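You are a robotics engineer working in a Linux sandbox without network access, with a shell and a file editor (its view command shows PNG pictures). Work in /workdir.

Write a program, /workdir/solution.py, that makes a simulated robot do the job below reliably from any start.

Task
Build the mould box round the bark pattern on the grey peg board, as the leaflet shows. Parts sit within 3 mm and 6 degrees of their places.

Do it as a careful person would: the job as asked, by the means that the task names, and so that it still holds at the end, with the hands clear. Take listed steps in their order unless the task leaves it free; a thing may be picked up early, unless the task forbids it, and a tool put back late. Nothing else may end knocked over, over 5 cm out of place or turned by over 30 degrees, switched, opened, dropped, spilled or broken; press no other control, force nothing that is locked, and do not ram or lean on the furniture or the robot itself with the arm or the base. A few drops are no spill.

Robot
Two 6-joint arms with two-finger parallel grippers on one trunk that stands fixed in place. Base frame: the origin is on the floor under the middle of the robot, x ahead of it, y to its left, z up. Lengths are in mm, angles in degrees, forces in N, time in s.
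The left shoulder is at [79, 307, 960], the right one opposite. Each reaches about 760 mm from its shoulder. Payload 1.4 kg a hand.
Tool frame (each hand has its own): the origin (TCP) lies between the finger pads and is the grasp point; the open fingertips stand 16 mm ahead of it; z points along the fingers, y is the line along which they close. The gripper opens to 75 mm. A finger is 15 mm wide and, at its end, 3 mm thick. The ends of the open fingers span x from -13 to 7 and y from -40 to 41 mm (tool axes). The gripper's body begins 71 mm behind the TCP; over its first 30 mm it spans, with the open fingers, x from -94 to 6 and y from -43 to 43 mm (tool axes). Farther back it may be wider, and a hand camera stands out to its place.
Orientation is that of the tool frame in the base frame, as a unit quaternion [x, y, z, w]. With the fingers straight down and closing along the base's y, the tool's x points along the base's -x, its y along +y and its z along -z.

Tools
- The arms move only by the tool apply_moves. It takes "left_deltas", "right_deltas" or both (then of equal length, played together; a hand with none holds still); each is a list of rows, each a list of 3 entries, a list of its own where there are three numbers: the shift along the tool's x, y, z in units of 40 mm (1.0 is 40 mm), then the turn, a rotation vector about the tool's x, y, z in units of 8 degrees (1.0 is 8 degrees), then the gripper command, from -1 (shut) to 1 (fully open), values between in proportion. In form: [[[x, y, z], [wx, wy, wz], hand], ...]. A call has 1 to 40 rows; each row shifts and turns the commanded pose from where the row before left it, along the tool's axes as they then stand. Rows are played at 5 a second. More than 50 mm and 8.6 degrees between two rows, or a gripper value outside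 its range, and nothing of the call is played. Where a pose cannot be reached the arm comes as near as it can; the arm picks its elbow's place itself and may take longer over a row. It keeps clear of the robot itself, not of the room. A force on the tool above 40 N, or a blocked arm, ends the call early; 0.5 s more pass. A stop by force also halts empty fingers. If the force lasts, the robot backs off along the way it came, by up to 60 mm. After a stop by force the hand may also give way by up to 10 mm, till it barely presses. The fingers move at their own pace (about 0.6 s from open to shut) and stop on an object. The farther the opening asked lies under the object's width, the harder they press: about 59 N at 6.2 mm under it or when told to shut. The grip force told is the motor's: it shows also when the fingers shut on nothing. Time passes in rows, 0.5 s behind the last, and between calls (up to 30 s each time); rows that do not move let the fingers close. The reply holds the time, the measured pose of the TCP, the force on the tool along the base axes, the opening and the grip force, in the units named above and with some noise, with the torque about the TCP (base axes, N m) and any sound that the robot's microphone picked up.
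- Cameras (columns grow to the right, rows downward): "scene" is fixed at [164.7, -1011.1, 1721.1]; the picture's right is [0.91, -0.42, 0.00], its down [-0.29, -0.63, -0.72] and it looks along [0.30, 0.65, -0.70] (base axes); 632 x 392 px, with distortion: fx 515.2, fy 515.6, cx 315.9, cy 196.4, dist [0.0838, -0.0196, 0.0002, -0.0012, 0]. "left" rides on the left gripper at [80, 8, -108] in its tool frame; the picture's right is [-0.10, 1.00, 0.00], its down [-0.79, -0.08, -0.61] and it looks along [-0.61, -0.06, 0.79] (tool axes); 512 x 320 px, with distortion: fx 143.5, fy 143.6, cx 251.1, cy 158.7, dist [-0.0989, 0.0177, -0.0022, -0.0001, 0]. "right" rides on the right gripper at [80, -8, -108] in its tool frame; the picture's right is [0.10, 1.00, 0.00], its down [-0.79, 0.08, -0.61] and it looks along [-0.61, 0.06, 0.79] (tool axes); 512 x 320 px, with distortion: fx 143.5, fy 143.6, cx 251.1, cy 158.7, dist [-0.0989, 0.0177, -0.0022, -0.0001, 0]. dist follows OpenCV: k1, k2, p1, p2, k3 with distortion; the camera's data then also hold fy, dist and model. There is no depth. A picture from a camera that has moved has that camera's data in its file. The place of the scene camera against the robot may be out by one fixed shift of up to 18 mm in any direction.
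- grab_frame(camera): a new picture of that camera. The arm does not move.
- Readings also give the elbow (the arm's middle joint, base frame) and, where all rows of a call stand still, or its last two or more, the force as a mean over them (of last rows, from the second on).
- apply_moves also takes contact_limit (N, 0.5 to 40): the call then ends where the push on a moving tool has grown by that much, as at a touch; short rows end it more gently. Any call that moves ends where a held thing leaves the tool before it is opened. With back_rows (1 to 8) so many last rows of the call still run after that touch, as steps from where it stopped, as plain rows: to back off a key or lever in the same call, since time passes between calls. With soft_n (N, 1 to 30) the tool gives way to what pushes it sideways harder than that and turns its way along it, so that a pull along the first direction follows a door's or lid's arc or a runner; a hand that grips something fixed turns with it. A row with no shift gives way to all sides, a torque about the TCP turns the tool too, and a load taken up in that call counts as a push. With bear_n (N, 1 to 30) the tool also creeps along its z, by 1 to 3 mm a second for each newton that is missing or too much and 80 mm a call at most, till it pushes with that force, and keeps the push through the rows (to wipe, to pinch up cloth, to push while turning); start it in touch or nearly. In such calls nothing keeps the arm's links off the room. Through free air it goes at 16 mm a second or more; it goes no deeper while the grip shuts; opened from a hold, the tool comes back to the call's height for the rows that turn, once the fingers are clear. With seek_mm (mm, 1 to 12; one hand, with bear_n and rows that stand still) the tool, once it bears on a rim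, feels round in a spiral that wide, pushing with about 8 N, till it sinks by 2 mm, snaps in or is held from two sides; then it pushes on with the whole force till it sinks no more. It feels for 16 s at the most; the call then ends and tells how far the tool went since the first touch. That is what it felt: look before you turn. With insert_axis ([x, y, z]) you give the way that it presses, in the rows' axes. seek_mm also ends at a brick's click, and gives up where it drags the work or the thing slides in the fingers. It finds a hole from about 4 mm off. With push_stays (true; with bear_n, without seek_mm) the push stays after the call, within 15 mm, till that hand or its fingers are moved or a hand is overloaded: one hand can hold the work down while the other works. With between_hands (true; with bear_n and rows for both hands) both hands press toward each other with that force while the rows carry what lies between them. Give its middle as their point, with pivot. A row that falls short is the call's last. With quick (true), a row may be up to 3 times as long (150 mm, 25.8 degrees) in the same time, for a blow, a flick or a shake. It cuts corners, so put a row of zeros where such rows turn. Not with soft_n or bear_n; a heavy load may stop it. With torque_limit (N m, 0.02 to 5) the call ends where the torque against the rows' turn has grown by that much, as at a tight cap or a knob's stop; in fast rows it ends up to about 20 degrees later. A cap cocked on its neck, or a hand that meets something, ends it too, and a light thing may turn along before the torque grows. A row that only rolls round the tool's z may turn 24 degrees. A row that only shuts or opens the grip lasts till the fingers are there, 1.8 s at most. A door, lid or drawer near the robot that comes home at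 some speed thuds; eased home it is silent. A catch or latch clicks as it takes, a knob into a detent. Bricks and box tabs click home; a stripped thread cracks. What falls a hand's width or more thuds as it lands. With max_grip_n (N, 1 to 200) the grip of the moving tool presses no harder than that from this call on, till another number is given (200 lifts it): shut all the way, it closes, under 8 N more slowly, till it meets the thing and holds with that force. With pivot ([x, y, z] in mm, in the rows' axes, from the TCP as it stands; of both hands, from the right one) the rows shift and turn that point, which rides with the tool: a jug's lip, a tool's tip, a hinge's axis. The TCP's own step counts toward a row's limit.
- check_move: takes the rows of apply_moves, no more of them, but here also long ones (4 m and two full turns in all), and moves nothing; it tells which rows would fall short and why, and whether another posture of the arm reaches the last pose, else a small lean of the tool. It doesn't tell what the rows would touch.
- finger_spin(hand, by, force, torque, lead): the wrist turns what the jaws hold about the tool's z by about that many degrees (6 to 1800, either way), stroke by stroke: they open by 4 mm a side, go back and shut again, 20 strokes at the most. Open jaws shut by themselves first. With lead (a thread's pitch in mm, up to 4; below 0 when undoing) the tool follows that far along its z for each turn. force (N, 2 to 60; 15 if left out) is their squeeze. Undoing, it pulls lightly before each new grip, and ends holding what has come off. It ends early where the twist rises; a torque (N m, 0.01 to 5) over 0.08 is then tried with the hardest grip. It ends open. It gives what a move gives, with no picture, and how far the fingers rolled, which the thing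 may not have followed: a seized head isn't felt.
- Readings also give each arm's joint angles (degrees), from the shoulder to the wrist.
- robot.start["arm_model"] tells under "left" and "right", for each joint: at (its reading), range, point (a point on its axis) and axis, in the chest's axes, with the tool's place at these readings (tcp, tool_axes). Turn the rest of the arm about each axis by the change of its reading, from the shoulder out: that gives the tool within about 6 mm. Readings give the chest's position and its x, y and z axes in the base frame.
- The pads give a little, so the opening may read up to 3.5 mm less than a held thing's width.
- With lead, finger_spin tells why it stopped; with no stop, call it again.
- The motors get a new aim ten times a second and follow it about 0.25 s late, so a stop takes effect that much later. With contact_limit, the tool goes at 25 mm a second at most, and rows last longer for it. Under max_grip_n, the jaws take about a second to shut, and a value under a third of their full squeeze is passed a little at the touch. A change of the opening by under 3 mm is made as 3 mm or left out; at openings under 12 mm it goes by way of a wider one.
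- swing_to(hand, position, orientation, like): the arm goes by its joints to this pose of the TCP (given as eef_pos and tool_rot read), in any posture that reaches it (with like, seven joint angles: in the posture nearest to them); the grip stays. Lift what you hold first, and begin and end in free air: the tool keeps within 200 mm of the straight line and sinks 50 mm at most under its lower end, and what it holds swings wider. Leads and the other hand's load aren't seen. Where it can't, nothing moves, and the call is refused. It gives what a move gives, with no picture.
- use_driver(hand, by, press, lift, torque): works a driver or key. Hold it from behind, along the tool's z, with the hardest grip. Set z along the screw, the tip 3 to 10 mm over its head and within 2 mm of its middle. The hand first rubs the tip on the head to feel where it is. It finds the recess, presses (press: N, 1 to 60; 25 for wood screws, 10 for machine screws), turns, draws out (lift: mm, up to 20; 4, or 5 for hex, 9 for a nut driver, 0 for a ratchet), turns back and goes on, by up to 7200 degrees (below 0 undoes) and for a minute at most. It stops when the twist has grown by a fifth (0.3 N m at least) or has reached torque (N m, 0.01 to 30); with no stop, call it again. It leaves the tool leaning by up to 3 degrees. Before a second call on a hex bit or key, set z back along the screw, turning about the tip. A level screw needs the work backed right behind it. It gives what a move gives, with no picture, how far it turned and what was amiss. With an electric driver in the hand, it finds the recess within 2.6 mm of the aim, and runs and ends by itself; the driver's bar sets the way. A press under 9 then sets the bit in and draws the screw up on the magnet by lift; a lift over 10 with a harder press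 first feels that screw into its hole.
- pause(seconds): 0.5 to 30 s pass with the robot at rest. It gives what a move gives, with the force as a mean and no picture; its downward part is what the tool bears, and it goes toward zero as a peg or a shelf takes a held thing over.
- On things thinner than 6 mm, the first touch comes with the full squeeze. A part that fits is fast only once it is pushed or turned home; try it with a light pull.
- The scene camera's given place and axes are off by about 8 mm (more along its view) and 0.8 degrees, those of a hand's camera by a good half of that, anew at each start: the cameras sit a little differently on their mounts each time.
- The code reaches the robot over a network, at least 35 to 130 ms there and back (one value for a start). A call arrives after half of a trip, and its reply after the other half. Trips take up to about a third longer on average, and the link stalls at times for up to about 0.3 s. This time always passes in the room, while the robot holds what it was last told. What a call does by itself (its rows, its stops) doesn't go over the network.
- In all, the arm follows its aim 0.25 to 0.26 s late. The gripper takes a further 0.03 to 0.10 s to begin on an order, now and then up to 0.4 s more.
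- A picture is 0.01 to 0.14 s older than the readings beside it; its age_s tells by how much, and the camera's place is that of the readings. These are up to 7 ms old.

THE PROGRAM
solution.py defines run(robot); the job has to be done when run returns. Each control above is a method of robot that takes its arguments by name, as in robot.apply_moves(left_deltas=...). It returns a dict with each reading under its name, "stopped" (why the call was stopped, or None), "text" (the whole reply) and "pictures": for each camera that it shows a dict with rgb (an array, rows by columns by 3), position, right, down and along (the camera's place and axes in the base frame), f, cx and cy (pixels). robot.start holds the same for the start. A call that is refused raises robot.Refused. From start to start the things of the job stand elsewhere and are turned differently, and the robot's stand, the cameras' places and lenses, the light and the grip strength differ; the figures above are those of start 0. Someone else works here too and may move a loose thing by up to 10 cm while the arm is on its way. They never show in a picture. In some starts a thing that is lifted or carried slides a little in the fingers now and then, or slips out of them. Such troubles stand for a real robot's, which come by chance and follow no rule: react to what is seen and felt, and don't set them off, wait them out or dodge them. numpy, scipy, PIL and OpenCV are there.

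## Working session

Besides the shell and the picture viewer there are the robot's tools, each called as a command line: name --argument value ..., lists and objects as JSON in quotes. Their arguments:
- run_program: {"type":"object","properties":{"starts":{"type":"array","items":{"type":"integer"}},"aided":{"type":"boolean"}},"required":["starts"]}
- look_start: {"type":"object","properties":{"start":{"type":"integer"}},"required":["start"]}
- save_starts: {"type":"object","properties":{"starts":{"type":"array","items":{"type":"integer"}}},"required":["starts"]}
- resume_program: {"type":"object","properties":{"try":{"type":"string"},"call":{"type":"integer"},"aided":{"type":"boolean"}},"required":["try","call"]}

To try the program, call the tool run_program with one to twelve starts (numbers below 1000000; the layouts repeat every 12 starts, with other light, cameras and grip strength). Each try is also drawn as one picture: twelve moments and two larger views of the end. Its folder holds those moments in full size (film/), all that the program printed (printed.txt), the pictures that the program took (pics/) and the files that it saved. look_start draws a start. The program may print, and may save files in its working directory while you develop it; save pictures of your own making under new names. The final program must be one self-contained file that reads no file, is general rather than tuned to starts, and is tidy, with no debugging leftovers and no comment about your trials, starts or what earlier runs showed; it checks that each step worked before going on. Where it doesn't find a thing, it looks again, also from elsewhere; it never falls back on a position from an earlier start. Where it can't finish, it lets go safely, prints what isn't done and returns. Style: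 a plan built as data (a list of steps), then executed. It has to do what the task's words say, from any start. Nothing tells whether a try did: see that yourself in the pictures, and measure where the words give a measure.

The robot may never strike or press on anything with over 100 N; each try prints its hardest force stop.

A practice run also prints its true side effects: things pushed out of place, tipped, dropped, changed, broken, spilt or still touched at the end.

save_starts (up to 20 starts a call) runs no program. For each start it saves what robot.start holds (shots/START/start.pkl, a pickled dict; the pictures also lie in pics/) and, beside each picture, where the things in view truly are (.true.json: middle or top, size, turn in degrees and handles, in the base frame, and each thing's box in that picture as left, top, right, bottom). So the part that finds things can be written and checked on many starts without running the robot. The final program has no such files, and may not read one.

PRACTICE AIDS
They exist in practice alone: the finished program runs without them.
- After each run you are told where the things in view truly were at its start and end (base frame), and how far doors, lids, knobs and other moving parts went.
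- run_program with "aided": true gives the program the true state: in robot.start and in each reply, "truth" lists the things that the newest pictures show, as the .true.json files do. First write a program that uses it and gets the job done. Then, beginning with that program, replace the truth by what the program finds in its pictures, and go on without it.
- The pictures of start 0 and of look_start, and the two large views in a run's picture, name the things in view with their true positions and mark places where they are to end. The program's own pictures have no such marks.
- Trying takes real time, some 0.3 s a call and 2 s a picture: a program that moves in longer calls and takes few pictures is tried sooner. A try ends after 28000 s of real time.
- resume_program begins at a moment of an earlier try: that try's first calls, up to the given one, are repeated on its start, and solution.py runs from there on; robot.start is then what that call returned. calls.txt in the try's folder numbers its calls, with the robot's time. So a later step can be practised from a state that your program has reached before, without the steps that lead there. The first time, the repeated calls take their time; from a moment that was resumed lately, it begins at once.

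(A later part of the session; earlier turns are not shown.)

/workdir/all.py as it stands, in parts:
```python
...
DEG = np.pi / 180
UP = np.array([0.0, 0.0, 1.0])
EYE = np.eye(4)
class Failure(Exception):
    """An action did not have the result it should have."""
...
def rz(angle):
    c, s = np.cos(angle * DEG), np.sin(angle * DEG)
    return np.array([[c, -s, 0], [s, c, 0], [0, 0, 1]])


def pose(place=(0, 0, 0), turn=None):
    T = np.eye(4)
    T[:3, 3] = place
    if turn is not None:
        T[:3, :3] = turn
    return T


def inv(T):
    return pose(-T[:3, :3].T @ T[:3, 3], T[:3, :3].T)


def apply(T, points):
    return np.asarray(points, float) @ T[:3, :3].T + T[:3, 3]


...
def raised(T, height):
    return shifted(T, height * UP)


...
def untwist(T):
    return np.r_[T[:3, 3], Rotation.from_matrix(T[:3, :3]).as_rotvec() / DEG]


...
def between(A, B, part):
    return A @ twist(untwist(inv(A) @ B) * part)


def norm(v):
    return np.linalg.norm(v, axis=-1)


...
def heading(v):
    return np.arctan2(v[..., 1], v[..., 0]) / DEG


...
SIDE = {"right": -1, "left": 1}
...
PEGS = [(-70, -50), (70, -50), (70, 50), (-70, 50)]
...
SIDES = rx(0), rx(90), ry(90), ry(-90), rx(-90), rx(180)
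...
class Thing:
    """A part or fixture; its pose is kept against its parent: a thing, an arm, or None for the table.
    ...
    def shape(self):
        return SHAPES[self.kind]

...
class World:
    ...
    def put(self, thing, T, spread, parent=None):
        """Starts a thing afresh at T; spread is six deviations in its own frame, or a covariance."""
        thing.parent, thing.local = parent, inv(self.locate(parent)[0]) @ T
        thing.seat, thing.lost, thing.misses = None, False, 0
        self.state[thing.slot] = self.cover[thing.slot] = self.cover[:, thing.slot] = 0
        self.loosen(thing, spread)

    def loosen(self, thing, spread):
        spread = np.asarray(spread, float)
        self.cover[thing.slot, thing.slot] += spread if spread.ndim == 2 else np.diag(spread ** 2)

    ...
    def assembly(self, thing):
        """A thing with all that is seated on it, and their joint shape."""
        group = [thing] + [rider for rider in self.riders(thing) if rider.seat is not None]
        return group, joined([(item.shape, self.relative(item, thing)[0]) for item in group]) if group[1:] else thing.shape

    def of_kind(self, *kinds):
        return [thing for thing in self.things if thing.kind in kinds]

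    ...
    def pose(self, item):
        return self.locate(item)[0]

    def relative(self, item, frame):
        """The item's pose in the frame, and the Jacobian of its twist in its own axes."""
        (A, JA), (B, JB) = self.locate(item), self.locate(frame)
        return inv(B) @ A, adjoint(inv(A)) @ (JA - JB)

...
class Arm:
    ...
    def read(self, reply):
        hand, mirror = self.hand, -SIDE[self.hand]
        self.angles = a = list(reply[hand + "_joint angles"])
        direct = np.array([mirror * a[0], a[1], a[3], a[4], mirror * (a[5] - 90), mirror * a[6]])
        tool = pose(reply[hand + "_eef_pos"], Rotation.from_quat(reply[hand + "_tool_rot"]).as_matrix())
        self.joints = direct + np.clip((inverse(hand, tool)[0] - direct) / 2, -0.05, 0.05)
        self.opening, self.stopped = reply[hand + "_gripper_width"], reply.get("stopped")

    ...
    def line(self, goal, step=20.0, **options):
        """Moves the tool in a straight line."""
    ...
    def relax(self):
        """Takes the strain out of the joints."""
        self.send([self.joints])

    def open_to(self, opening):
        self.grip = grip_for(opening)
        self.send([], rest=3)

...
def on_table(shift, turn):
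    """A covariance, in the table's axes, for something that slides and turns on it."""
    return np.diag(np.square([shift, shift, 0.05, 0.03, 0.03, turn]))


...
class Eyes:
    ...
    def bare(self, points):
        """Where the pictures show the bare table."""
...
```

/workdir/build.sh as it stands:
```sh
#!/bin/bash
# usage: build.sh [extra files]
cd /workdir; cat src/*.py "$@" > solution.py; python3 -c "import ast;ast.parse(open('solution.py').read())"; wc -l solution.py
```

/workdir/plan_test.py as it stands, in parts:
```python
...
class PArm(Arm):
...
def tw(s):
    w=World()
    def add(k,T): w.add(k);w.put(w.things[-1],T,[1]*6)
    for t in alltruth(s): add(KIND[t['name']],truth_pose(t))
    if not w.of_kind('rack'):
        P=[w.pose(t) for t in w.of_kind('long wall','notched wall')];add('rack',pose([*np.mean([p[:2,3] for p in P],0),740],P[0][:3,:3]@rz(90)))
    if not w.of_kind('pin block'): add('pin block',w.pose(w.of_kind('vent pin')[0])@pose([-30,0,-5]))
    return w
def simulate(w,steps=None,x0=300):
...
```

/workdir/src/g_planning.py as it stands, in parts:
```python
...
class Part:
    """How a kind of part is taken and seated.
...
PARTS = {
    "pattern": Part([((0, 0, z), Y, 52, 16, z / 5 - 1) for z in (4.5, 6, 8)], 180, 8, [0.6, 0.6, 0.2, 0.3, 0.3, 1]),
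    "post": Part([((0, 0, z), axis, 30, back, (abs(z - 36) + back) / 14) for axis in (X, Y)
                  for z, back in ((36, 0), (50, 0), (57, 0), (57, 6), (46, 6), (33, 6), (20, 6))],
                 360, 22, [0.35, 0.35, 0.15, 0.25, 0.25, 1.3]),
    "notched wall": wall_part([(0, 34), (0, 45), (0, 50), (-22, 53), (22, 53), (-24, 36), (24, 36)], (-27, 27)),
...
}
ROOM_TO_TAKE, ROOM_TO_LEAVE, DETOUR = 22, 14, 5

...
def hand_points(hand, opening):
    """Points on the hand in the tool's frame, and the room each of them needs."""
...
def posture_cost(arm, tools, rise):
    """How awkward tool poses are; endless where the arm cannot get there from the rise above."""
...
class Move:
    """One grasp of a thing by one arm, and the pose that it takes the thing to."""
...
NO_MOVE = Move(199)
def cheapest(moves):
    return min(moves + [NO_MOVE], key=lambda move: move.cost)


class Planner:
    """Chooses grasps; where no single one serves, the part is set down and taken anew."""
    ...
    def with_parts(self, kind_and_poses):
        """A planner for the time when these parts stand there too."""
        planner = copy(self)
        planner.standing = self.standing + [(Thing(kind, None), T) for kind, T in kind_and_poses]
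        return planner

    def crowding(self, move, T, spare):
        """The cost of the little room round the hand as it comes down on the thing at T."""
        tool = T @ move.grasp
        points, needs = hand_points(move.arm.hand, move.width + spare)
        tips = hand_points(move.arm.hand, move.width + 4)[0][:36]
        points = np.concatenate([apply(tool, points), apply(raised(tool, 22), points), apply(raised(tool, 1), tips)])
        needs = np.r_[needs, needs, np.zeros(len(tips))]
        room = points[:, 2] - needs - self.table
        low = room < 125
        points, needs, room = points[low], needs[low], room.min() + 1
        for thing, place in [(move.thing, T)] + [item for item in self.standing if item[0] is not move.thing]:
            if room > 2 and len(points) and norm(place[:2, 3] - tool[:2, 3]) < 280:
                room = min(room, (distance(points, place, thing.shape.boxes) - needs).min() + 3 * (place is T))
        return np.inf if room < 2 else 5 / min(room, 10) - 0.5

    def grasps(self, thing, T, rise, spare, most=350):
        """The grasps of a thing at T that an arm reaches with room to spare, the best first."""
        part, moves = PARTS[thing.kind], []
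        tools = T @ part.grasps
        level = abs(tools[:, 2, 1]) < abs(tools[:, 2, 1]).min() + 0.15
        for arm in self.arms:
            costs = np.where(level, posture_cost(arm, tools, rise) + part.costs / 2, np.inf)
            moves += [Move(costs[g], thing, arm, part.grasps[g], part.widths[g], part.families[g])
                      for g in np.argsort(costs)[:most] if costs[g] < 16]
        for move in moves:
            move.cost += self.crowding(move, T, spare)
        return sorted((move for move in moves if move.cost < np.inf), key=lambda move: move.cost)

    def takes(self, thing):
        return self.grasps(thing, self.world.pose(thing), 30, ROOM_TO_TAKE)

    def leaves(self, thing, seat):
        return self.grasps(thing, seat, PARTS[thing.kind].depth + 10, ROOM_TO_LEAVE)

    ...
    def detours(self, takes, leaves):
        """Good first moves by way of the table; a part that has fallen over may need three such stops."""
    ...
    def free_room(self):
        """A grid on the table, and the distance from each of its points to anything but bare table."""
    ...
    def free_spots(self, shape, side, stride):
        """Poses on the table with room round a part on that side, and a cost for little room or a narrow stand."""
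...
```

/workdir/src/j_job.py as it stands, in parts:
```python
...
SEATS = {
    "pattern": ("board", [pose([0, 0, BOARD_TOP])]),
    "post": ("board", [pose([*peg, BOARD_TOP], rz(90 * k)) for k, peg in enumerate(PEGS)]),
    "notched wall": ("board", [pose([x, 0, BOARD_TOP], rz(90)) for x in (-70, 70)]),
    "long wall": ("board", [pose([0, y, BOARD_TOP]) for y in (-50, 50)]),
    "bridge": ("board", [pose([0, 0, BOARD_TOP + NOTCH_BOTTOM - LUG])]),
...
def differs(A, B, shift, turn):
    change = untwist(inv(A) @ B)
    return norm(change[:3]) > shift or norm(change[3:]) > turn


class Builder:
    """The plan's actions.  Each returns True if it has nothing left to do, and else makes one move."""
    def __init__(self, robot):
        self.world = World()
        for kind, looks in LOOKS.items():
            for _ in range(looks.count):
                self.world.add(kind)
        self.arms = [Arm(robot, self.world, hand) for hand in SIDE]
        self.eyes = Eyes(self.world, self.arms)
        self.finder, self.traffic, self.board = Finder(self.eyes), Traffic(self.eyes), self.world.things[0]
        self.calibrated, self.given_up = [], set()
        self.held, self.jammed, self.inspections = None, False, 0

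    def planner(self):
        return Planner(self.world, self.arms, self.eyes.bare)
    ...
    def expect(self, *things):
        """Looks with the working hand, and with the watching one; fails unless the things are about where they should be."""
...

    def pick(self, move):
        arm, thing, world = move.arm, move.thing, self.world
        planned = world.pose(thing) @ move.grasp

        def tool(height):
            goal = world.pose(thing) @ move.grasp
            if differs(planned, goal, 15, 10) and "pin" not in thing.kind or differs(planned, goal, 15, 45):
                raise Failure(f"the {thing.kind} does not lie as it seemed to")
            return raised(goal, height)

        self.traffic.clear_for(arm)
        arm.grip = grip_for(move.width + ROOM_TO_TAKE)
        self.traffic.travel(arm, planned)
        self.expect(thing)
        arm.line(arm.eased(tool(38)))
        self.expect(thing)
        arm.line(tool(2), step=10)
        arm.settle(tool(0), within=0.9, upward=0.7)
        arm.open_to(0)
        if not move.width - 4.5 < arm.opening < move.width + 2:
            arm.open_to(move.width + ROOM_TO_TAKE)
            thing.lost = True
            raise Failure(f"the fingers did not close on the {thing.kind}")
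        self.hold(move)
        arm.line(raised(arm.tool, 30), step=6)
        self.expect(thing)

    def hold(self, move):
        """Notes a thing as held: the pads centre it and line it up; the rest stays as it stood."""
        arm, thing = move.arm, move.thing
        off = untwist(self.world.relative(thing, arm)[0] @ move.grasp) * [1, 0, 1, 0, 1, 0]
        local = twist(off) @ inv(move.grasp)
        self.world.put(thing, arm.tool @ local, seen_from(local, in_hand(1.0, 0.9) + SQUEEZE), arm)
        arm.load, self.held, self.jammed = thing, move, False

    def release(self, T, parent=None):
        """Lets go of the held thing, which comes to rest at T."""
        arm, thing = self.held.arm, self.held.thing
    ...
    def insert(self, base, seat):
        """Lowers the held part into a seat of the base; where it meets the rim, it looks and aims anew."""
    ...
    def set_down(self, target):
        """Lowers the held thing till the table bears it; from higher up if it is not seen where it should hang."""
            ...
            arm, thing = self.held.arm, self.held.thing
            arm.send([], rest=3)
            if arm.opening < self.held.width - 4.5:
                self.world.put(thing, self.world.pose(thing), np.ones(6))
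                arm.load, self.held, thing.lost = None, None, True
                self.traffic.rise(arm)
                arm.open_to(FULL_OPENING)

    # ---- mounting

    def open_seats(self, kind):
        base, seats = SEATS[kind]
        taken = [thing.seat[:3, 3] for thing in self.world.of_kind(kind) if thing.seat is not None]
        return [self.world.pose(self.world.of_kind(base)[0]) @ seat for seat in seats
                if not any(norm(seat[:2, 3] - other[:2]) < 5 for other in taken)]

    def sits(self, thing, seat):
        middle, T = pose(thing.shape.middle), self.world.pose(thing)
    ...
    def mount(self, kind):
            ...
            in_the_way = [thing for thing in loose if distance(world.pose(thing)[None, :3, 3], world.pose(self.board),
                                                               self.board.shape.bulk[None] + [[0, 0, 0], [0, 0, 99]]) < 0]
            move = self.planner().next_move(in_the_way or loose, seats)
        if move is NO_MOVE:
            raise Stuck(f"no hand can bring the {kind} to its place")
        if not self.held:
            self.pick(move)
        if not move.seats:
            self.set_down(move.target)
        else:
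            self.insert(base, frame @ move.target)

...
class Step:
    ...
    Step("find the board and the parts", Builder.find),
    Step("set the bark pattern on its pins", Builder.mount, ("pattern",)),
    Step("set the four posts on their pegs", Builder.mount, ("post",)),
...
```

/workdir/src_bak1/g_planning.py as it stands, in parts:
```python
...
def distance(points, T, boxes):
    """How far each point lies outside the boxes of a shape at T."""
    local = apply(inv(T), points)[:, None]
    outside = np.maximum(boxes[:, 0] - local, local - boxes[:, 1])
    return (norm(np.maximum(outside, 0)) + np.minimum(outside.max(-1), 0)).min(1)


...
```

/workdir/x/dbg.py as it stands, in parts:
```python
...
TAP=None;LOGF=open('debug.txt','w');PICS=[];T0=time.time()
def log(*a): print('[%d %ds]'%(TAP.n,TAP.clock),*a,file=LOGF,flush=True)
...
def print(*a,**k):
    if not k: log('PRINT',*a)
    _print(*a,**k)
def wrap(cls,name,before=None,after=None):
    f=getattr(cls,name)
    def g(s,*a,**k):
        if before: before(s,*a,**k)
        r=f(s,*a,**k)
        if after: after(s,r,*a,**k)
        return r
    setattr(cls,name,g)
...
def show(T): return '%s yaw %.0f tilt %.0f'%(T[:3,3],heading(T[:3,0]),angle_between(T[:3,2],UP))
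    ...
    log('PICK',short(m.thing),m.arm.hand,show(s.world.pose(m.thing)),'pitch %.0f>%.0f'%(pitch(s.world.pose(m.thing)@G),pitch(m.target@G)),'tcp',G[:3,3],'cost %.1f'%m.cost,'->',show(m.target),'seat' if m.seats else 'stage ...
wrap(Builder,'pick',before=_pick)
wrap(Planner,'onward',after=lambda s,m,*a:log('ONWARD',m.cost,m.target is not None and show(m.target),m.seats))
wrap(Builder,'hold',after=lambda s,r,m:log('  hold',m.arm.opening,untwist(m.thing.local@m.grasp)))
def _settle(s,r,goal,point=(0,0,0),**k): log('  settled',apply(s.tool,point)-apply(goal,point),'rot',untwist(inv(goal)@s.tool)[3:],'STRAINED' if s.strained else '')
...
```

```bash
cd /workdir && python3 - <<'EOF'
def sub(path,a,b,n=1):
    s=open(path).read();assert s.count(a)>=1,(path,a);open(path,'w').write(s.replace(a,b) if n==0 else s.replace(a,b,n))
p='src/g_planning.py'
sub(p,'''        tips = hand_points(move.arm.hand, move.width + 4)[0][:36]
''','''        tips = hand_points(move.arm.hand, move.width + 4)[0][points[:, 2] > 0]
''')
sub(p,'''ROOM_TO_TAKE, ROOM''','''PEG_HANDLES = Part([((x, y, 37), axis, 10, back, back / 8) for x, y in PEGS for axis in (X, Y) for back in (6, 9)], 360, 0, None)
ROOM_TO_TAKE, ROOM''')
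sub(p,'''    def grasps(self, thing, T, rise, spare, most=350):
        """The grasps of a thing at T that an arm reaches with room to spare, the best first."""
        part, moves = PARTS[thing.kind], []
''','''    def grasps(self, thing, T, rise, spare, most=350):
        """The grasps of a thing at T that an arm reaches with room to spare, the best first."""
        part, moves = PARTS.get(thing.kind, PEG_HANDLES), []
''')
open(p,'a').write('''
    def seat_grasps(self, board, wanted):
        """For each wanted seat: the tool poses, in the board's frame, that have room there, their costs and their rise."""
        planner, found, frame = copy(self), [], inv(self.world.pose(board))
        planner.standing = [item for item in self.standing if item[0] in self.world.assembly(board)[0]]
        for kind, seats in wanted:
            part, thing = PARTS[kind], Thing(kind, None)
            for seat in seats:
                tools = seat @ part.grasps
                usable = np.nonzero((tools[:, 2, 2] < -0.4) & (abs(tools[:, 2, 1]) < 0.15))[0]
                costs = [planner.crowding(Move(0, thing, self.arms[0], part.grasps[g], part.widths[g]), seat, ROOM_TO_LEAVE)
                         for g in usable]
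                found.append((frame @ tools[usable], costs + part.costs[usable] / 2, part.depth + 10))
            planner = planner.with_parts([(kind, seat) for seat in seats])
        return found

    def berth(self, board, wanted):
        """Where the board should stand for the hands to reach its seats: where it is, or within 45 mm and 26 degrees."""
        now, grasps = self.world.pose(board), self.seat_grasps(board, wanted)
        outline = board.shape.skin[board.shape.skin[:, 2] < 5]
        others = [item for item in self.standing if item[0] not in self.world.assembly(board)[0]]

        def hardest(T):
            return max([min((posture_cost(arm, T @ tools, rise) + costs).min() for arm in self.arms)
                        for tools, costs, rise in grasps], default=0)

        def has_room(T):
            swept = np.concatenate([apply(between(now, T, part), outline) for part in (0.33, 0.67, 1)])
            new = swept[distance(swept, now, board.shape.boxes) > 22] - 3 * UP
            return (all(distance(swept + 5 * UP, place, thing.shape.boxes).min() > 7 for thing, place in others)
                    and (not len(new) or self.bare(new).mean() > 0.8))

        if hardest(now) < 5.5:
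            return now
        options = [(hardest(T) + shift / 35 + abs(turn) / 16, T)
                   for shift, way, turn in product((0, 22, 34, 44), range(0, 360, 20), (-26, -20, -13, 0, 13, 20, 26))
                   for T in [pose(now[:3, 3] + shift * rz(way)[:, 0], rz(turn) @ now[:3, :3])] if shift or not way]
        return next((T for cost, T in sorted(options, key=lambda option: option[0]) if cost < 20 and has_room(T)), now)

    def handle(self, board, berth):
        """The grasp of a peg by which the board follows most readily to its berth."""
        now = self.world.pose(board)
        (*shift, _, _, _, turn), moves = untwist(inv(now) @ berth), []
        for move in self.takes(board):
            x, y = move.grasp[:2, 3]
            lever = (FOOT_RADIUS ** 2 * turn * DEG - x * shift[1] + y * shift[0]) / norm([*shift, FOOT_RADIUS * turn * DEG])
            moves.append(replace(move, target=berth, cost=move.cost + abs(lever) / 12 + posture_cost(move.arm, berth @ move.grasp, 30)))
        return cheapest(moves)
''')
sub(p,'ROOM_TO_TAKE, ROOM_TO_LEAVE, DETOUR = 22, 14, 5','ROOM_TO_TAKE, ROOM_TO_LEAVE, DETOUR, FOOT_RADIUS = 22, 14, 5, 100')
p='src/j_job.py'
sub(p,'''    def pick(self, move):
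        arm, thing, world = move.arm, move.thing, self.world
''','''    def grasp(self, move):
        arm, thing, world = move.arm, move.thing, self.world
''')
sub(p,'''            raise Failure(f"the fingers did not close on the {thing.kind}")
        self.hold(move)
        arm.line(raised(arm.tool, 30), step=6)
        self.expect(thing)

    def hold(self, move):
        """Notes a thing as held: the pads centre it and line it up; the rest stays as it stood."""
        arm, thing = move.arm, move.thing
''','''            raise Failure(f"the fingers did not close on the {thing.kind}")

    def pick(self, move):
        """Takes a thing up; the pads centre it and line it up, the rest stays as it stood."""
        arm, thing = move.arm, move.thing
        self.grasp(move)
''')
sub(p,'''        arm.load, self.held, self.jammed = thing, move, False
''','''        arm.load, self.held, self.jammed = thing, move, False
        arm.line(raised(arm.tool, 30), step=6)
        self.expect(thing)
''')
sub(p,'''    # ---- mounting
''','''    # ---- bringing the board within reach

    def draw_near(self):
        now = self.world.pose(self.board)
        if not self.held and not self.drags and differs(self.berth, now, 12, 6):
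            wanted = [(kind, self.open_seats(kind)) for kind, (base, _) in SEATS.items() if base == "board"]
            self.berth, self.drags = self.planner().berth(self.board, wanted), 4
        if self.drags > 1 and differs(self.berth, now, 4, 2):
            self.drags -= 1
            move = self.planner().handle(self.board, self.berth)
            if move is not NO_MOVE:
                return self.drag(move)
        if self.drags:
            self.berth, self.drags = now, 0
        return True

    def drag(self, move):
        """Draws the board over the table by a peg, a short way at a time."""
        arm, board, world = move.arm, self.board, self.world
        self.grasp(move)
        try:
            for _ in range(12):
                now, before = world.pose(board), arm.tool
                if not differs(move.target, now, 2, 1):
                    break
                rest = untwist(inv(now) @ move.target)
                part = min(1, 14 / norm([*rest[:2], 1.5 * rest[5]]))
                arm.line(between(now, move.target, part) @ move.grasp, step=4, learn=False)
                T = arm.tool @ inv(before) @ now
                world.put(board, pose([*T[:2, 3], world.table], rz(heading(T[:3, 0]))), on_table(2.5, 2))
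                self.expect(board)
        finally:
            arm.relax()
            arm.open_to(move.width + ROOM_TO_TAKE)
            world.loosen(board, on_table(1.5, 1))
        self.traffic.rise(arm)
        self.expect(board)

    # ---- mounting
''')
sub(p,'''        self.held, self.jammed, self.inspections = None, False, 0
''','''        self.held, self.jammed, self.inspections = None, False, 0
        self.berth, self.drags = EYE, 0
''')
sub(p,'''    Step("set the bark pattern''','''    Step("have the board within reach", Builder.draw_near),
    Step("set the bark pattern''')
sub(p,'''                    self.set_down(move.target)
                return''','''                    if move is not NO_MOVE:
                        self.set_down(move.target)
                return''')
p='x/dbg.py'
sub(p,"wrap(Builder,'pick',before=_pick)","wrap(Builder,'grasp',before=_pick)\nwrap(Planner,'berth',after=lambda s,r,b,w:log('BERTH',show(s.world.pose(b)),'->',show(r)))")
sub(p,"wrap(Builder,'hold',after=lambda s,r,m:log('  hold',m.arm.opening,untwist(m.thing.local@m.grasp)))","wrap(Builder,'grasp',after=lambda s,r,m:log('  hold',m.arm.opening,untwist(s.world.relative(m.thing,m.arm)[0]@m.grasp)))\nwrap(Builder,'expect',after=lambda s,r,*t:s.drags and log('    board',show(s.world.pose(s.board)),'tool',show(s.traffic.worker.tool),[(x['centre'],x['yaw'],x['tilt']) for x in TAP.truth or [] if x['name']=='peg board']))")
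EOF
cat > reloc.py <<'EOF'
from plan_test import *
for s in map(int,sys.argv[1:]):
    t0=time.time();w=tw(s);B=w.of_kind('board')[0];T=w.pose(B);arms=[PArm(w,h) for h in SIDE];p=Planner(w,arms,lambda P:P[:,0]>300)
    b=p.berth(B,[(k,[T@x for x in sts]) for k,(bs,sts) in SEATS.items() if bs=='board']);print(s,untwist(inv(T)@b),b[:2,3]-T[:2,3],'%.0fs'%(time.time()-t0))
    if norm(b-T).max()>1e-6:
        m=p.handle(B,b);print('   ',m.cost,m.arm.hand,(T@m.grasp)[:3,3]);w.put(B,b,[1]*6);print('   ',simulate(w),flush=True)
EOF
export OMP_NUM_THREADS=1 OPENBLAS_NUM_THREADS=1; (python3 reloc.py 2 6 > /tmp/a.txt 2>&1 &  python3 reloc.py 4 5 7 >/tmp/b.txt 2>&1; wait); cat /tmp/a.txt /tmp/b.txt
```

```text
2 [ 42.3  -12.13   0.     0.     0.    13.  ] [-41.35  15.05] 16s
    3.031126174143104 left [456.8   95.81 782.64]
    (True, ['pL15,z21/2', 'pR35,z36/3', 'pR20,z36/2', 'pR55,z36/9', 'pR*15>15,z36/9', 'pL20,z36/2', 'nL25,z34/2', 'nL30,z34/3', 'lL20,z47/3', 'lL30,z47/4', 'bR25,z20/3', 'sR40,z70/5', 'vR30,z71/4'])
6 [ -9.9  -42.87   0.     0.     0.    20.  ] [-44.   0.] 15s
    3.073156768501074 left [510.96  10.43 782.44]
    (True, ['pL30,z22/3', 'pR35,z36/3', 'pR30,z36/2', 'pR45,z36/5', 'pR*35>35,z36/11', 'pR20,z36/2', 'nL30,z34/3', 'nL*15>15,z36/11', 'nR25,z34/2', 'lL30,z47/4', 'lL40,z47/5', 'bR*15>15,z21/11', 'bL30,z22/3', 'sR25,z71/3', 'vR25,z71/3'])
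4 [-31.11  31.11   0.     0.     0.    26.  ] [-33.71  28.28] 20s
    8.714553832550578 left [550.38  78.49 782.44]
    (False, ['pattern FAIL', 'pL40,z36/4', 'pR35,z36/3', 'pR60,z49/11', 'pR*15>15,z36/20', 'pL65,z57/13', 'nL25,z34/3', 'notched wall FAIL', 'lL30,z47/4', 'lL*15>15,z47/14', 'lR45,z31/5', 'bR40,z21/5', 'sL50,z66/8', 'vL35,z71/4'])
5 [0. 0. 0. 0. 0. 0.] [0. 0.] 7s
7 [0. 0. 0. 0. 0. 0.] [0. 0.] 9s
```

```bash
cd /workdir && cat > /tmp/l4.py <<'EOF'
import sys;sys.path.insert(0,'/workdir')
from plan_test import *
w=tw(4);arms=[PArm(w,h) for h in SIDE];p=Planner(w,arms,lambda P:P[:,0]>300)
for t in w.things:
    T=w.pose(t);k=p.takes(t) if t.kind in PARTS else []
    print(t.kind,T[:3,3],'%.0f'%heading(T[:3,0]),{h:'%.1f'%cheapest([m for m in k if m.arm.hand==h]).cost for h in SIDE},len(k))
EOF
python3 /tmp/l4.py; python3 -c "
import cv2;im=cv2.imread('/workdir/shots/4/pics/000_scene.png');cv2.imwrite('/workdir/v/a.png',cv2.resize(im,None,fx=1.6,fy=1.6,interpolation=cv2.INTER_CUBIC))"
```

```text
board [627.  35. 740.] 5 {'right': '199.0', 'left': '199.0'} 0
post [ 640. -259.  740.] 49 {'right': '1.8', 'left': '199.0'} 52
post [467.  -7. 740.] 67 {'right': '0.8', 'left': '0.8'} 388
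post [ 521. -331.  740.] 121 {'right': '0.8', 'left': '199.0'} 194
post [ 752. -262.  740.] -56 {'right': '6.2', 'left': '199.0'} 4
long wall [586. 332. 746.] -25 {'right': '199.0', 'left': '1.5'} 64
notched wall [565. 287. 746.] -25 {'right': '199.0', 'left': '1.3'} 75
long wall [544. 241. 746.] -25 {'right': '199.0', 'left': '1.3'} 71
notched wall [523. 196. 746.] -25 {'right': '199.0', 'left': '1.2'} 82
pattern [388. 286. 740.] 76 {'right': '4.1', 'left': '0.9'} 97
bridge [667. -92. 740.] 178 {'right': '2.6', 'left': '199.0'} 21
sprue pin [ 553. -174.  740.] -82 {'right': '0.4', 'left': '4.2'} 347
vent pin [ 416. -152.  745.] -85 {'right': '0.5', 'left': '1.1'} 605
rack [554.5 264.  740. ] 65 {'right': '199.0', 'left': '199.0'} 0
pin block [ 413.39 -122.11  740.  ] -85 {'right': '199.0', 'left': '199.0'} 0
```

View /workdir/v/a.png

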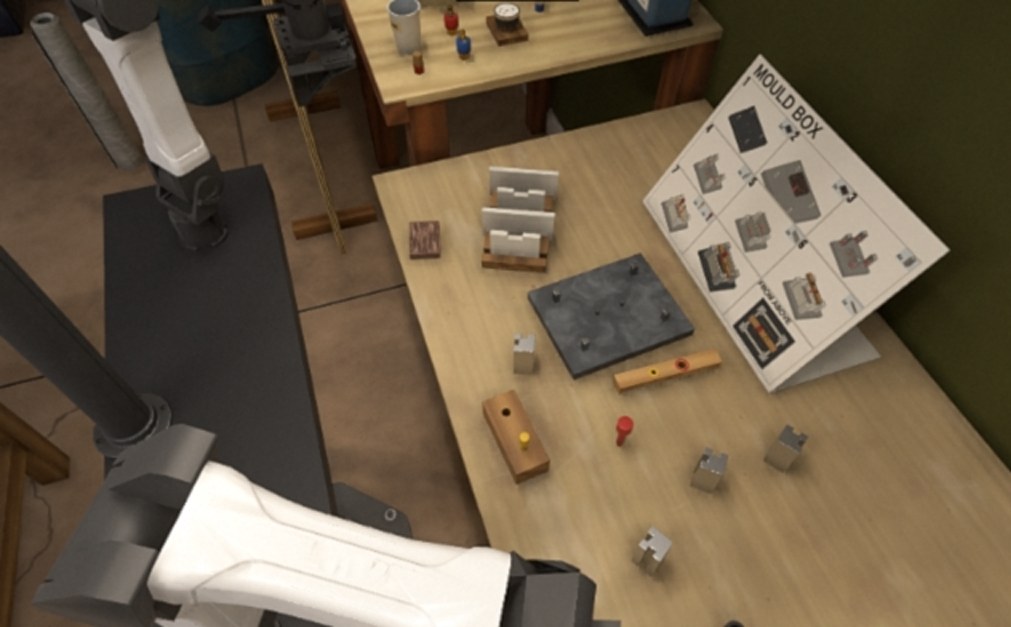

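```bash
cd /workdir && cat > /tmp/l4.py <<'EOF'
import sys;sys.path.insert(0,'/workdir')
from plan_test import *
w=tw(4);arms=[PArm(w,h) for h in SIDE];B=w.of_kind('board')[0];T=w.pose(B)
b=pose(T[:3,3]+[-33.7,28.3,0],rz(26)@T[:3,:3]);w.put(B,b,[1]*6)
p=Planner(w,arms,lambda P:P[:,0]>300)
pit=lambda tl:np.degrees(np.arctan2(-tl[2,0],-tl[2,2]))
t=w.of_kind('pattern')[0];s=b@SEATS['pattern'][1][0]
L=p.leaves(t,s);print([(m.arm.hand[0],'%.0f'%pit(s@m.grasp),round(m.cost,1),m.grasp[2,3].round()) for m in L][:20])
K=p.takes(t);print(len(p.detours(K,L)))
print([len(p.free_spots(t.shape,SIDES[0],2)[0])])
p2=p.with_parts([('post',b@x) for x in SEATS['post'][1]])
t=w.of_kind('notched wall')[0]
for x in SEATS['notched wall'][1]:
    s=b@x;L=p2.leaves(t,s);print(s[:3,3],[(m.arm.hand[0],'%.0f'%pit(s@m.grasp),round(m.cost,1),m.grasp[:3,3].round()) for m in L][:8]);print(len(p2.detours(p2.takes(t),L)) if L else None)
g,r=p.free_room();print((r[1:-1,1:-1][::2,::2]/10).astype(int).T[:,::-1])
EOF
python3 /tmp/l4.py
```

```text
[]Traceback (most recent call last):
  File "/tmp/l4.py", line 9, in <module>
    K=p.takes(t);print(len(p.detours(K,L)))
                           ~~~~~~~~~^^^^^
  File "/workdir/all.py", line 1371, in detours
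    total, moves = there.min(0) + onward.min(0) + room, []
                                  ~~~~~~~~~~^^^
    return umr_minimum(a, axis, None, out, keepdims, initial, where)
ValueError: zero-size array to reduction operation minimum which has no identity
```

```bash
cd /workdir && ./build.sh x/dbg.py
```

```text
2177 solution.py
```

run_program --starts '[15,17,7,2,6,13,0,9]' --aided true

```text
start 15: the program ran to its end; ended at 978 s after 595 calls; force stops 0; side effects: none; picture: runs/017_start15/film.png
truly, at the start (base frame, mm): peg board middle [496.0, -110.0, 762.0], turned -89.0 degrees; corner post middle [621.0, -148.0, 773.0], turned 70.0 degrees; corner post middle [581.0, -403.0, 773.0], turned -100.0 degrees; corner post middle [337.0, -133.0, 773.0], turned 45.0 degrees; corner post middle [641.0, -213.0, 773.0], turned -37.0 degrees; long mould wall middle [538.0, 222.0, 777.0], turned 1.0 degrees; notched mould wall middle [539.0, 172.0, 777.0], turned 1.0 degrees; long mould wall middle [539.0, 122.0, 777.0], turned 1.0 degrees; notched mould wall middle [540.0, 72.0, 777.0], turned 1.0 degrees; bark pattern middle [421.0, 227.0, 749.0], turned 175.0 degrees; wooden bridge middle [619.0, -276.0, 750.0], turned 171.0 degrees; sprue pin middle [675.0, -26.0, 774.0], turned 11.0 degrees; vent pin middle [431.0, -340.0, 779.0], turned -95.0 degrees; air filter middle [415.0, 415.0, 896.0], turned -90.0 degrees; silicone beaker middle [415.0, 490.0, 918.0], turned -90.0 degrees; blue pump valve middle [505.0, 430.0, 905.0], turned -90.0 degrees
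truly, at the end (base frame, mm): peg board middle [496.0, -110.0, 762.0], turned -89.0 degrees; corner post middle [545.0, -39.0, 795.0], turned -179.0 degrees; corner post middle [445.0, -41.0, 795.0], turned -89.0 degrees; corner post middle [548.0, -179.0, 795.0], turned 91.0 degrees; corner post middle [448.0, -181.0, 795.0], turned 1.0 degrees; long mould wall middle [446.0, -112.0, 793.0], turned -89.0 degrees; notched mould wall middle [495.0, -40.0, 793.0], turned 1.0 degrees; long mould wall middle [546.0, -110.0, 793.0], turned 91.0 degrees; notched mould wall middle [498.0, -180.0, 793.0], turned 1.0 degrees; bark pattern middle [497.0, -109.0, 771.0], turned 91.0 degrees; wooden bridge middle [497.0, -111.0, 820.0], turned -89.0 degrees; sprue pin middle [496.0, -90.0, 814.0], turned -24.0 degrees; vent pin middle [497.0, -135.0, 814.0], turned -73.0 degrees; air filter middle [415.0, 415.0, 896.0], turned -90.0 degrees; silicone beaker middle [415.0, 490.0, 918.0], turned -90.0 degrees; blue pump valve middle [505.0, 430.0, 905.0], turned -90.0 degrees
Trying again: the post has slid in the fingers.
Trying again: the post has slid in the fingers.
Trying again: the post does not lie as it seemed to.
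The mould box is built.

start 17: the program ran to its end; ended at 949 s after 572 calls; force stops 0; side effects: none; picture: runs/017_start17/film.png
truly, at the start (base frame, mm): peg board middle [507.0, -82.0, 762.0], turned -84.0 degrees; corner post middle [365.0, -182.0, 773.0], turned 72.0 degrees; corner post middle [585.0, -497.0, 773.0], turned -87.0 degrees; corner post middle [694.0, -126.0, 773.0], turned 43.0 degrees; corner post middle [641.0, -315.0, 773.0], turned -87.0 degrees; long mould wall middle [544.0, 224.0, 777.0], turned -6.0 degrees; notched mould wall middle [539.0, 175.0, 777.0], turned -6.0 degrees; long mould wall middle [534.0, 125.0, 777.0], turned -6.0 degrees; notched mould wall middle [528.0, 75.0, 777.0], turned -6.0 degrees; bark pattern middle [389.0, 258.0, 749.0], turned 174.0 degrees; wooden bridge middle [497.0, -417.0, 750.0], turned -176.0 degrees; sprue pin middle [700.0, -269.0, 774.0], turned 179.0 degrees; vent pin middle [393.0, -331.0, 779.0], turned -118.0 degrees; wall rack middle [536.0, 150.0, 750.0], turned -96.0 degrees; air filter middle [415.0, 415.0, 896.0], turned -90.0 degrees; pin block middle [407.0, -304.0, 758.0], turned -118.0 degrees
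truly, at the end (base frame, mm): peg board middle [507.0, -82.0, 762.0], turned -84.0 degrees; corner post middle [549.0, -7.0, 795.0], turned -173.0 degrees; corner post middle [465.0, -156.0, 795.0], turned 6.0 degrees; corner post middle [564.0, -146.0, 795.0], turned 96.0 degrees; corner post middle [450.0, -17.0, 795.0], turned -84.0 degrees; long mould wall middle [457.0, -86.0, 793.0], turned -84.0 degrees; notched mould wall middle [500.0, -12.0, 793.0], turned 6.0 degrees; long mould wall middle [557.0, -77.0, 793.0], turned -84.0 degrees; notched mould wall middle [515.0, -151.0, 793.0], turned 6.0 degrees; bark pattern middle [507.0, -82.0, 771.0], turned 97.0 degrees; wooden bridge middle [507.0, -81.0, 820.0], turned -84.0 degrees; sprue pin middle [506.0, -58.0, 814.0], turned -88.0 degrees; vent pin middle [510.0, -104.0, 814.0], turned -43.0 degrees; air filter middle [415.0, 415.0, 896.0], turned -90.0 degrees; silicone beaker middle [415.0, 490.0, 918.0], turned -90.0 degrees; blue pump valve middle [505.0, 430.0, 905.0], turned -90.0 degrees
Trying again: the post has slid in the fingers.
Trying again: the bridge has slid in the fingers.
Trying again: the bridge has slid in the fingers.
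The mould box is built.

start 7: the program ran to its end; ended at 886 s after 547 calls; force stops 0; side effects: mb bridge is still touched; picture: runs/017_start7/film.png
truly, at the start (base frame, mm): peg board middle [503.0, 24.0, 762.0], turned -91.0 degrees; corner post middle [527.0, -129.0, 773.0], turned 44.0 degrees; corner post middle [599.0, -372.0, 773.0], turned -171.0 degrees; corner post middle [636.0, -78.0, 773.0], turned -147.0 degrees; corner post middle [426.0, -120.0, 773.0], turned -38.0 degrees; long mould wall middle [581.0, 338.0, 777.0], turned -9.0 degrees; notched mould wall middle [572.0, 289.0, 777.0], turned -9.0 degrees; long mould wall middle [564.0, 239.0, 777.0], turned -9.0 degrees; notched mould wall middle [556.0, 190.0, 777.0], turned -9.0 degrees; bark pattern middle [428.0, 249.0, 749.0], turned 176.0 degrees; wooden bridge middle [532.0, -247.0, 750.0], turned 73.0 degrees; sprue pin middle [644.0, -131.0, 774.0], turned 131.0 degrees; vent pin middle [415.0, -281.0, 779.0], turned -96.0 degrees; air filter middle [415.0, 515.0, 896.0], turned -90.0 degrees; silicone beaker middle [415.0, 590.0, 918.0], turned -90.0 degrees; pin block middle [418.0, -251.0, 758.0], turned -96.0 degrees
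truly, at the end (base frame, mm): peg board middle [503.0, 24.0, 762.0], turned -92.0 degrees; corner post middle [551.0, -47.0, 795.0], turned 90.0 degrees; corner post middle [451.0, -45.0, 795.0], turned -2.0 degrees; corner post middle [555.0, 93.0, 795.0], turned 178.0 degrees; corner post middle [455.0, 96.0, 795.0], turned -92.0 degrees; long mould wall middle [553.0, 22.0, 793.0], turned -92.0 degrees; notched mould wall middle [500.0, -46.0, 793.0], turned -2.0 degrees; long mould wall middle [453.0, 25.0, 793.0], turned -92.0 degrees; notched mould wall middle [505.0, 94.0, 793.0], turned -2.0 degrees; bark pattern middle [503.0, 24.0, 771.0], turned 88.0 degrees; wooden bridge middle [252.0, -397.0, 1022.0], turned 0.0 degrees; sprue pin middle [644.0, -131.0, 774.0], turned 131.0 degrees; air filter middle [415.0, 515.0, 896.0], turned -90.0 degrees; silicone beaker middle [415.0, 590.0, 918.0], turned -90.0 degrees; blue pump valve middle [505.0, 530.0, 905.0], turned -90.0 degrees; pin block middle [418.0, -251.0, 758.0], turned -96.0 degrees
Trying again: the bridge has slid in the fingers.
Trying again: the bridge is not where it was.
Trying again: the bridge is not where it was.
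Stopping: no hand can bring the bridge to its place.
Not done: lay the bridge in the notches; put the sprue pin in the red hole; put the vent pin in the yellow hole; check the box from three sides.

start 2: the program ran to its end; ended at 1164 s after 734 calls; force stops 0; side effects: none; picture: runs/017_start2/film.png
truly, at the start (base frame, mm): peg board middle [523.0, 39.0, 762.0], turned 176.0 degrees; corner post middle [565.0, -116.0, 773.0], turned 34.0 degrees; corner post middle [438.0, -215.0, 773.0], turned 77.0 degrees; corner post middle [432.0, -270.0, 773.0], turned 6.0 degrees; corner post middle [686.0, -115.0, 773.0], turned -30.0 degrees; long mould wall middle [628.0, 363.0, 777.0], turned -24.0 degrees; notched mould wall middle [607.0, 317.0, 777.0], turned -24.0 degrees; long mould wall middle [586.0, 272.0, 777.0], turned -24.0 degrees; notched mould wall middle [566.0, 226.0, 777.0], turned -24.0 degrees; bark pattern middle [401.0, 202.0, 749.0], turned -30.0 degrees; wooden bridge middle [354.0, -262.0, 750.0], turned 67.0 degrees; sprue pin middle [693.0, -214.0, 774.0], turned 131.0 degrees; vent pin middle [550.0, -252.0, 779.0], turned -79.0 degrees; silicone beaker middle [416.0, 640.0, 918.0], turned -90.0 degrees; small slotted disc middle [436.0, -515.0, 752.0], turned -73.0 degrees; large slotted disc middle [441.0, -645.0, 752.0], turned -90.0 degrees
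truly, at the end (base frame, mm): peg board middle [484.0, 56.0, 762.0], turned -169.0 degrees; corner post middle [425.0, -6.0, 795.0], turned 9.0 degrees; corner post middle [544.0, 118.0, 795.0], turned -168.0 degrees; corner post middle [562.0, 20.0, 795.0], turned 100.0 degrees; corner post middle [406.0, 92.0, 795.0], turned -79.0 degrees; long mould wall middle [493.0, 6.0, 793.0], turned 11.0 degrees; notched mould wall middle [553.0, 70.0, 793.0], turned -79.0 degrees; long mould wall middle [476.0, 105.0, 793.0], turned 11.0 degrees; notched mould wall middle [416.0, 44.0, 793.0], turned -79.0 degrees; bark pattern middle [484.0, 56.0, 771.0], turned 11.0 degrees; wooden bridge middle [486.0, 57.0, 820.0], turned 11.0 degrees; sprue pin middle [464.0, 53.0, 814.0], turned 154.0 degrees; vent pin middle [510.0, 62.0, 814.0], turned -36.0 degrees; air filter middle [416.0, 565.0, 896.0], turned -90.0 degrees; small slotted disc middle [436.0, -515.0, 752.0], turned -73.0 degrees; silicone beaker middle [416.0, 640.0, 918.0], turned -90.0 degrees
Trying again: the post is not where it was.
Trying again: the sprue pin does not lie as it seemed to.
Trying again: the sprue pin is not where it was.
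Stopping: no hand can bring the pattern to its place.
Not done: set the bark pattern on its pins; set the four posts on their pegs; slide the notched walls into the grooves; slide the long walls into the grooves; lay the bridge in the notches; put the sprue pin in the red hole; put the vent pin in the yellow hole; check the box from three sides.

start 6: the program ran to its end; ended at 1320 s after 882 calls; force stops 0; side effects: none; picture: runs/017_start6/film.png
truly, at the start (base frame, mm): peg board middle [576.0, -49.0, 762.0], turned -77.0 degrees; corner post middle [406.0, -212.0, 773.0], turned -150.0 degrees; corner post middle [670.0, -329.0, 773.0], turned -98.0 degrees; corner post middle [410.0, -130.0, 773.0], turned 157.0 degrees; corner post middle [686.0, -413.0, 773.0], turned -132.0 degrees; long mould wall middle [562.0, 268.0, 777.0], turned -9.0 degrees; notched mould wall middle [555.0, 218.0, 777.0], turned -9.0 degrees; long mould wall middle [547.0, 169.0, 777.0], turned -9.0 degrees; notched mould wall middle [540.0, 119.0, 777.0], turned -9.0 degrees; bark pattern middle [538.0, 347.0, 749.0], turned -8.0 degrees; wooden bridge middle [561.0, -431.0, 750.0], turned -8.0 degrees; sprue pin middle [587.0, -240.0, 774.0], turned 104.0 degrees; vent pin middle [490.0, -286.0, 779.0], turned -125.0 degrees; wall rack middle [551.0, 194.0, 750.0], turned -99.0 degrees; air filter middle [465.0, 465.0, 896.0], turned -90.0 degrees; small slotted disc middle [486.0, -615.0, 752.0], turned -73.0 degrees
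truly, at the end (base frame, mm): peg board middle [532.0, -46.0, 762.0], turned -57.0 degrees; corner post middle [536.0, 40.0, 795.0], turned -147.0 degrees; corner post middle [452.0, -15.0, 795.0], turned -57.0 degrees; corner post middle [612.0, -78.0, 795.0], turned 123.0 degrees; corner post middle [529.0, -132.0, 795.0], turned 34.0 degrees; long mould wall middle [490.0, -74.0, 793.0], turned -57.0 degrees; notched mould wall middle [571.0, -104.0, 793.0], turned 33.0 degrees; long mould wall middle [575.0, -20.0, 793.0], turned -57.0 degrees; notched mould wall middle [495.0, 12.0, 793.0], turned 33.0 degrees; bark pattern middle [533.0, -47.0, 771.0], turned -57.0 degrees; wooden bridge middle [533.0, -46.0, 820.0], turned -57.0 degrees; sprue pin middle [522.0, -27.0, 814.0], turned 112.0 degrees; vent pin middle [547.0, -66.0, 814.0], turned -96.0 degrees; air filter middle [465.0, 465.0, 896.0], turned -90.0 degrees; silicone beaker middle [466.0, 540.0, 918.0], turned -90.0 degrees; blue pump valve middle [555.0, 480.0, 905.0], turned -90.0 degrees
Trying again: the post has slid in the fingers.
Trying again: the post has slid in the fingers.
Trying again: the post has slid in the fingers.
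Trying again: the post has slid in the fingers.
Trying again: the post has slid in the fingers.
Trying again: the post has slid in the fingers.
Trying again: the post has slid in the fingers.
Trying again: the post has slid in the fingers.
Trying again: the post has slid in the fingers.
Trying again: the post has slid in the fingers.
Trying again: the long wall has slid in the fingers.
The mould box is built.

start 13: the program ran to its end; ended at 1101 s after 656 calls; force stops 0; side effects: none; picture: runs/017_start13/film.png
truly, at the start (base frame, mm): peg board middle [389.0, -177.0, 762.0], turned -16.0 degrees; corner post middle [487.0, -411.0, 773.0], turned 166.0 degrees; corner post middle [584.0, -526.0, 773.0], turned -52.0 degrees; corner post middle [626.0, -71.0, 773.0], turned 148.0 degrees; corner post middle [628.0, -299.0, 773.0], turned -12.0 degrees; long mould wall middle [545.0, 205.0, 777.0], turned 5.0 degrees; notched mould wall middle [550.0, 155.0, 777.0], turned 5.0 degrees; long mould wall middle [554.0, 105.0, 777.0], turned 5.0 degrees; notched mould wall middle [559.0, 55.0, 777.0], turned 5.0 degrees; bark pattern middle [362.0, 95.0, 749.0], turned 1.0 degrees; wooden bridge middle [308.0, -470.0, 750.0], turned -100.0 degrees; sprue pin middle [384.0, -519.0, 774.0], turned 142.0 degrees; vent pin middle [381.0, -416.0, 779.0], turned -85.0 degrees; silicone beaker middle [365.0, 440.0, 918.0], turned -90.0 degrees; air filter middle [365.0, 365.0, 896.0], turned -90.0 degrees; blue pump valve middle [455.0, 380.0, 905.0], turned -90.0 degrees
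truly, at the end (base frame, mm): peg board middle [389.0, -177.0, 762.0], turned -16.0 degrees; corner post middle [337.0, -109.0, 795.0], turned -107.0 degrees; corner post middle [309.0, -205.0, 795.0], turned -16.0 degrees; corner post middle [471.0, -148.0, 795.0], turned 164.0 degrees; corner post middle [443.0, -244.0, 795.0], turned 74.0 degrees; long mould wall middle [405.0, -129.0, 793.0], turned -16.0 degrees; notched mould wall middle [323.0, -157.0, 793.0], turned -106.0 degrees; long mould wall middle [377.0, -224.0, 793.0], turned -16.0 degrees; notched mould wall middle [457.0, -197.0, 793.0], turned 74.0 degrees; bark pattern middle [390.0, -176.0, 771.0], turned -16.0 degrees; wooden bridge middle [390.0, -177.0, 820.0], turned -17.0 degrees; sprue pin middle [369.0, -171.0, 814.0], turned 126.0 degrees; vent pin middle [413.0, -184.0, 814.0], turned -85.0 degrees; air filter middle [365.0, 365.0, 896.0], turned -90.0 degrees; silicone beaker middle [365.0, 440.0, 918.0], turned -90.0 degrees; blue pump valve middle [455.0, 380.0, 905.0], turned -90.0 degrees
Trying again: the post does not go in.
The mould box is built.

start 0: the program ran to its end; ended at 908 s after 594 calls; force stops 0; side effects: none; picture: runs/017_start0/film.png
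truly, at the start (base frame, mm): peg board middle [482.0, -165.0, 762.0], turned 96.0 degrees; corner post middle [685.0, -340.0, 773.0], turned -38.0 degrees; corner post middle [657.0, -135.0, 773.0], turned -63.0 degrees; corner post middle [764.0, -420.0, 773.0], turned 170.0 degrees; corner post middle [414.0, -518.0, 773.0], turned -83.0 degrees; long mould wall middle [561.0, 221.0, 777.0], turned -2.0 degrees; notched mould wall middle [559.0, 171.0, 777.0], turned -2.0 degrees; long mould wall middle [558.0, 121.0, 777.0], turned -2.0 degrees; notched mould wall middle [556.0, 71.0, 777.0], turned -2.0 degrees; bark pattern middle [410.0, 51.0, 749.0], turned 124.0 degrees; wooden bridge middle [397.0, -391.0, 750.0], turned 78.0 degrees; sprue pin middle [698.0, -235.0, 774.0], turned 170.0 degrees; vent pin middle [501.0, -403.0, 779.0], turned -109.0 degrees; silicone beaker middle [465.0, 440.0, 918.0], turned -90.0 degrees; air filter middle [465.0, 365.0, 896.0], turned -90.0 degrees; blue pump valve middle [555.0, 380.0, 905.0], turned -90.0 degrees
truly, at the end (base frame, mm): peg board middle [482.0, -165.0, 762.0], turned 96.0 degrees; corner post middle [440.0, -240.0, 795.0], turned 6.0 degrees; corner post middle [424.0, -101.0, 795.0], turned -83.0 degrees; corner post middle [524.0, -89.0, 795.0], turned -174.0 degrees; corner post middle [540.0, -229.0, 795.0], turned 96.0 degrees; long mould wall middle [433.0, -171.0, 793.0], turned -83.0 degrees; notched mould wall middle [474.0, -95.0, 793.0], turned 7.0 degrees; long mould wall middle [532.0, -160.0, 793.0], turned -84.0 degrees; notched mould wall middle [491.0, -234.0, 793.0], turned 6.0 degrees; bark pattern middle [482.0, -165.0, 771.0], turned 96.0 degrees; wooden bridge middle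 [482.0, -164.0, 820.0], turned 97.0 degrees; sprue pin middle [485.0, -185.0, 814.0], turned -178.0 degrees; vent pin middle [479.0, -141.0, 814.0], turned -33.0 degrees; air filter middle [465.0, 365.0, 896.0], turned -90.0 degrees; silicone beaker middle [465.0, 440.0, 918.0], turned -90.0 degrees; blue pump valve middle [555.0, 380.0, 905.0], turned -90.0 degrees
Trying again: the pattern has slid in the fingers.
Trying again: the bridge does not lie as it seemed to.
The mould box is built.

start 9: the program ran to its end; ended at 1031 s after 651 calls; force stops 0; side effects: none; picture: runs/017_start9/film.png
truly, at the start (base frame, mm): peg board middle [495.0, -148.0, 762.0], turned -27.0 degrees; corner post middle [364.0, -498.0, 773.0], turned 139.0 degrees; corner post middle [416.0, -557.0, 773.0], turned 21.0 degrees; corner post middle [300.0, -214.0, 773.0], turned -6.0 degrees; corner post middle [595.0, -338.0, 773.0], turned 169.0 degrees; long mould wall middle [589.0, 170.0, 777.0], turned -38.0 degrees; notched mould wall middle [558.0, 131.0, 777.0], turned -38.0 degrees; long mould wall middle [527.0, 92.0, 777.0], turned -38.0 degrees; notched mould wall middle [496.0, 53.0, 777.0], turned -38.0 degrees; bark pattern middle [338.0, 68.0, 749.0], turned -97.0 degrees; wooden bridge middle [287.0, -349.0, 750.0], turned 90.0 degrees; sprue pin middle [322.0, -153.0, 774.0], turned -129.0 degrees; vent pin middle [424.0, -402.0, 779.0], turned -87.0 degrees; silicone beaker middle [365.0, 440.0, 918.0], turned -90.0 degrees; air filter middle [365.0, 365.0, 896.0], turned -90.0 degrees; blue pump valve middle [455.0, 380.0, 905.0], turned -90.0 degrees
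truly, at the end (base frame, mm): peg board middle [495.0, -148.0, 762.0], turned -27.0 degrees; corner post middle [455.0, -72.0, 795.0], turned -116.0 degrees; corner post middle [535.0, -224.0, 795.0], turned 63.0 degrees; corner post middle [410.0, -161.0, 795.0], turned -28.0 degrees; corner post middle [580.0, -135.0, 795.0], turned 154.0 degrees; long mould wall middle [518.0, -104.0, 793.0], turned -27.0 degrees; notched mould wall middle [558.0, -179.0, 793.0], turned 64.0 degrees; long mould wall middle [473.0, -193.0, 793.0], turned -27.0 degrees; notched mould wall middle [433.0, -117.0, 793.0], turned 64.0 degrees; bark pattern middle [495.0, -148.0, 771.0], turned 153.0 degrees; wooden bridge middle [496.0, -148.0, 820.0], turned 154.0 degrees; sprue pin middle [516.0, -157.0, 814.0], turned 150.0 degrees; vent pin middle [474.0, -137.0, 814.0], turned -14.0 degrees; air filter middle [365.0, 365.0, 896.0], turned -90.0 degrees; silicone beaker middle [365.0, 440.0, 918.0], turned -90.0 degrees; blue pump valve middle [455.0, 380.0, 905.0], turned -90.0 degrees
The mould box is built.
```

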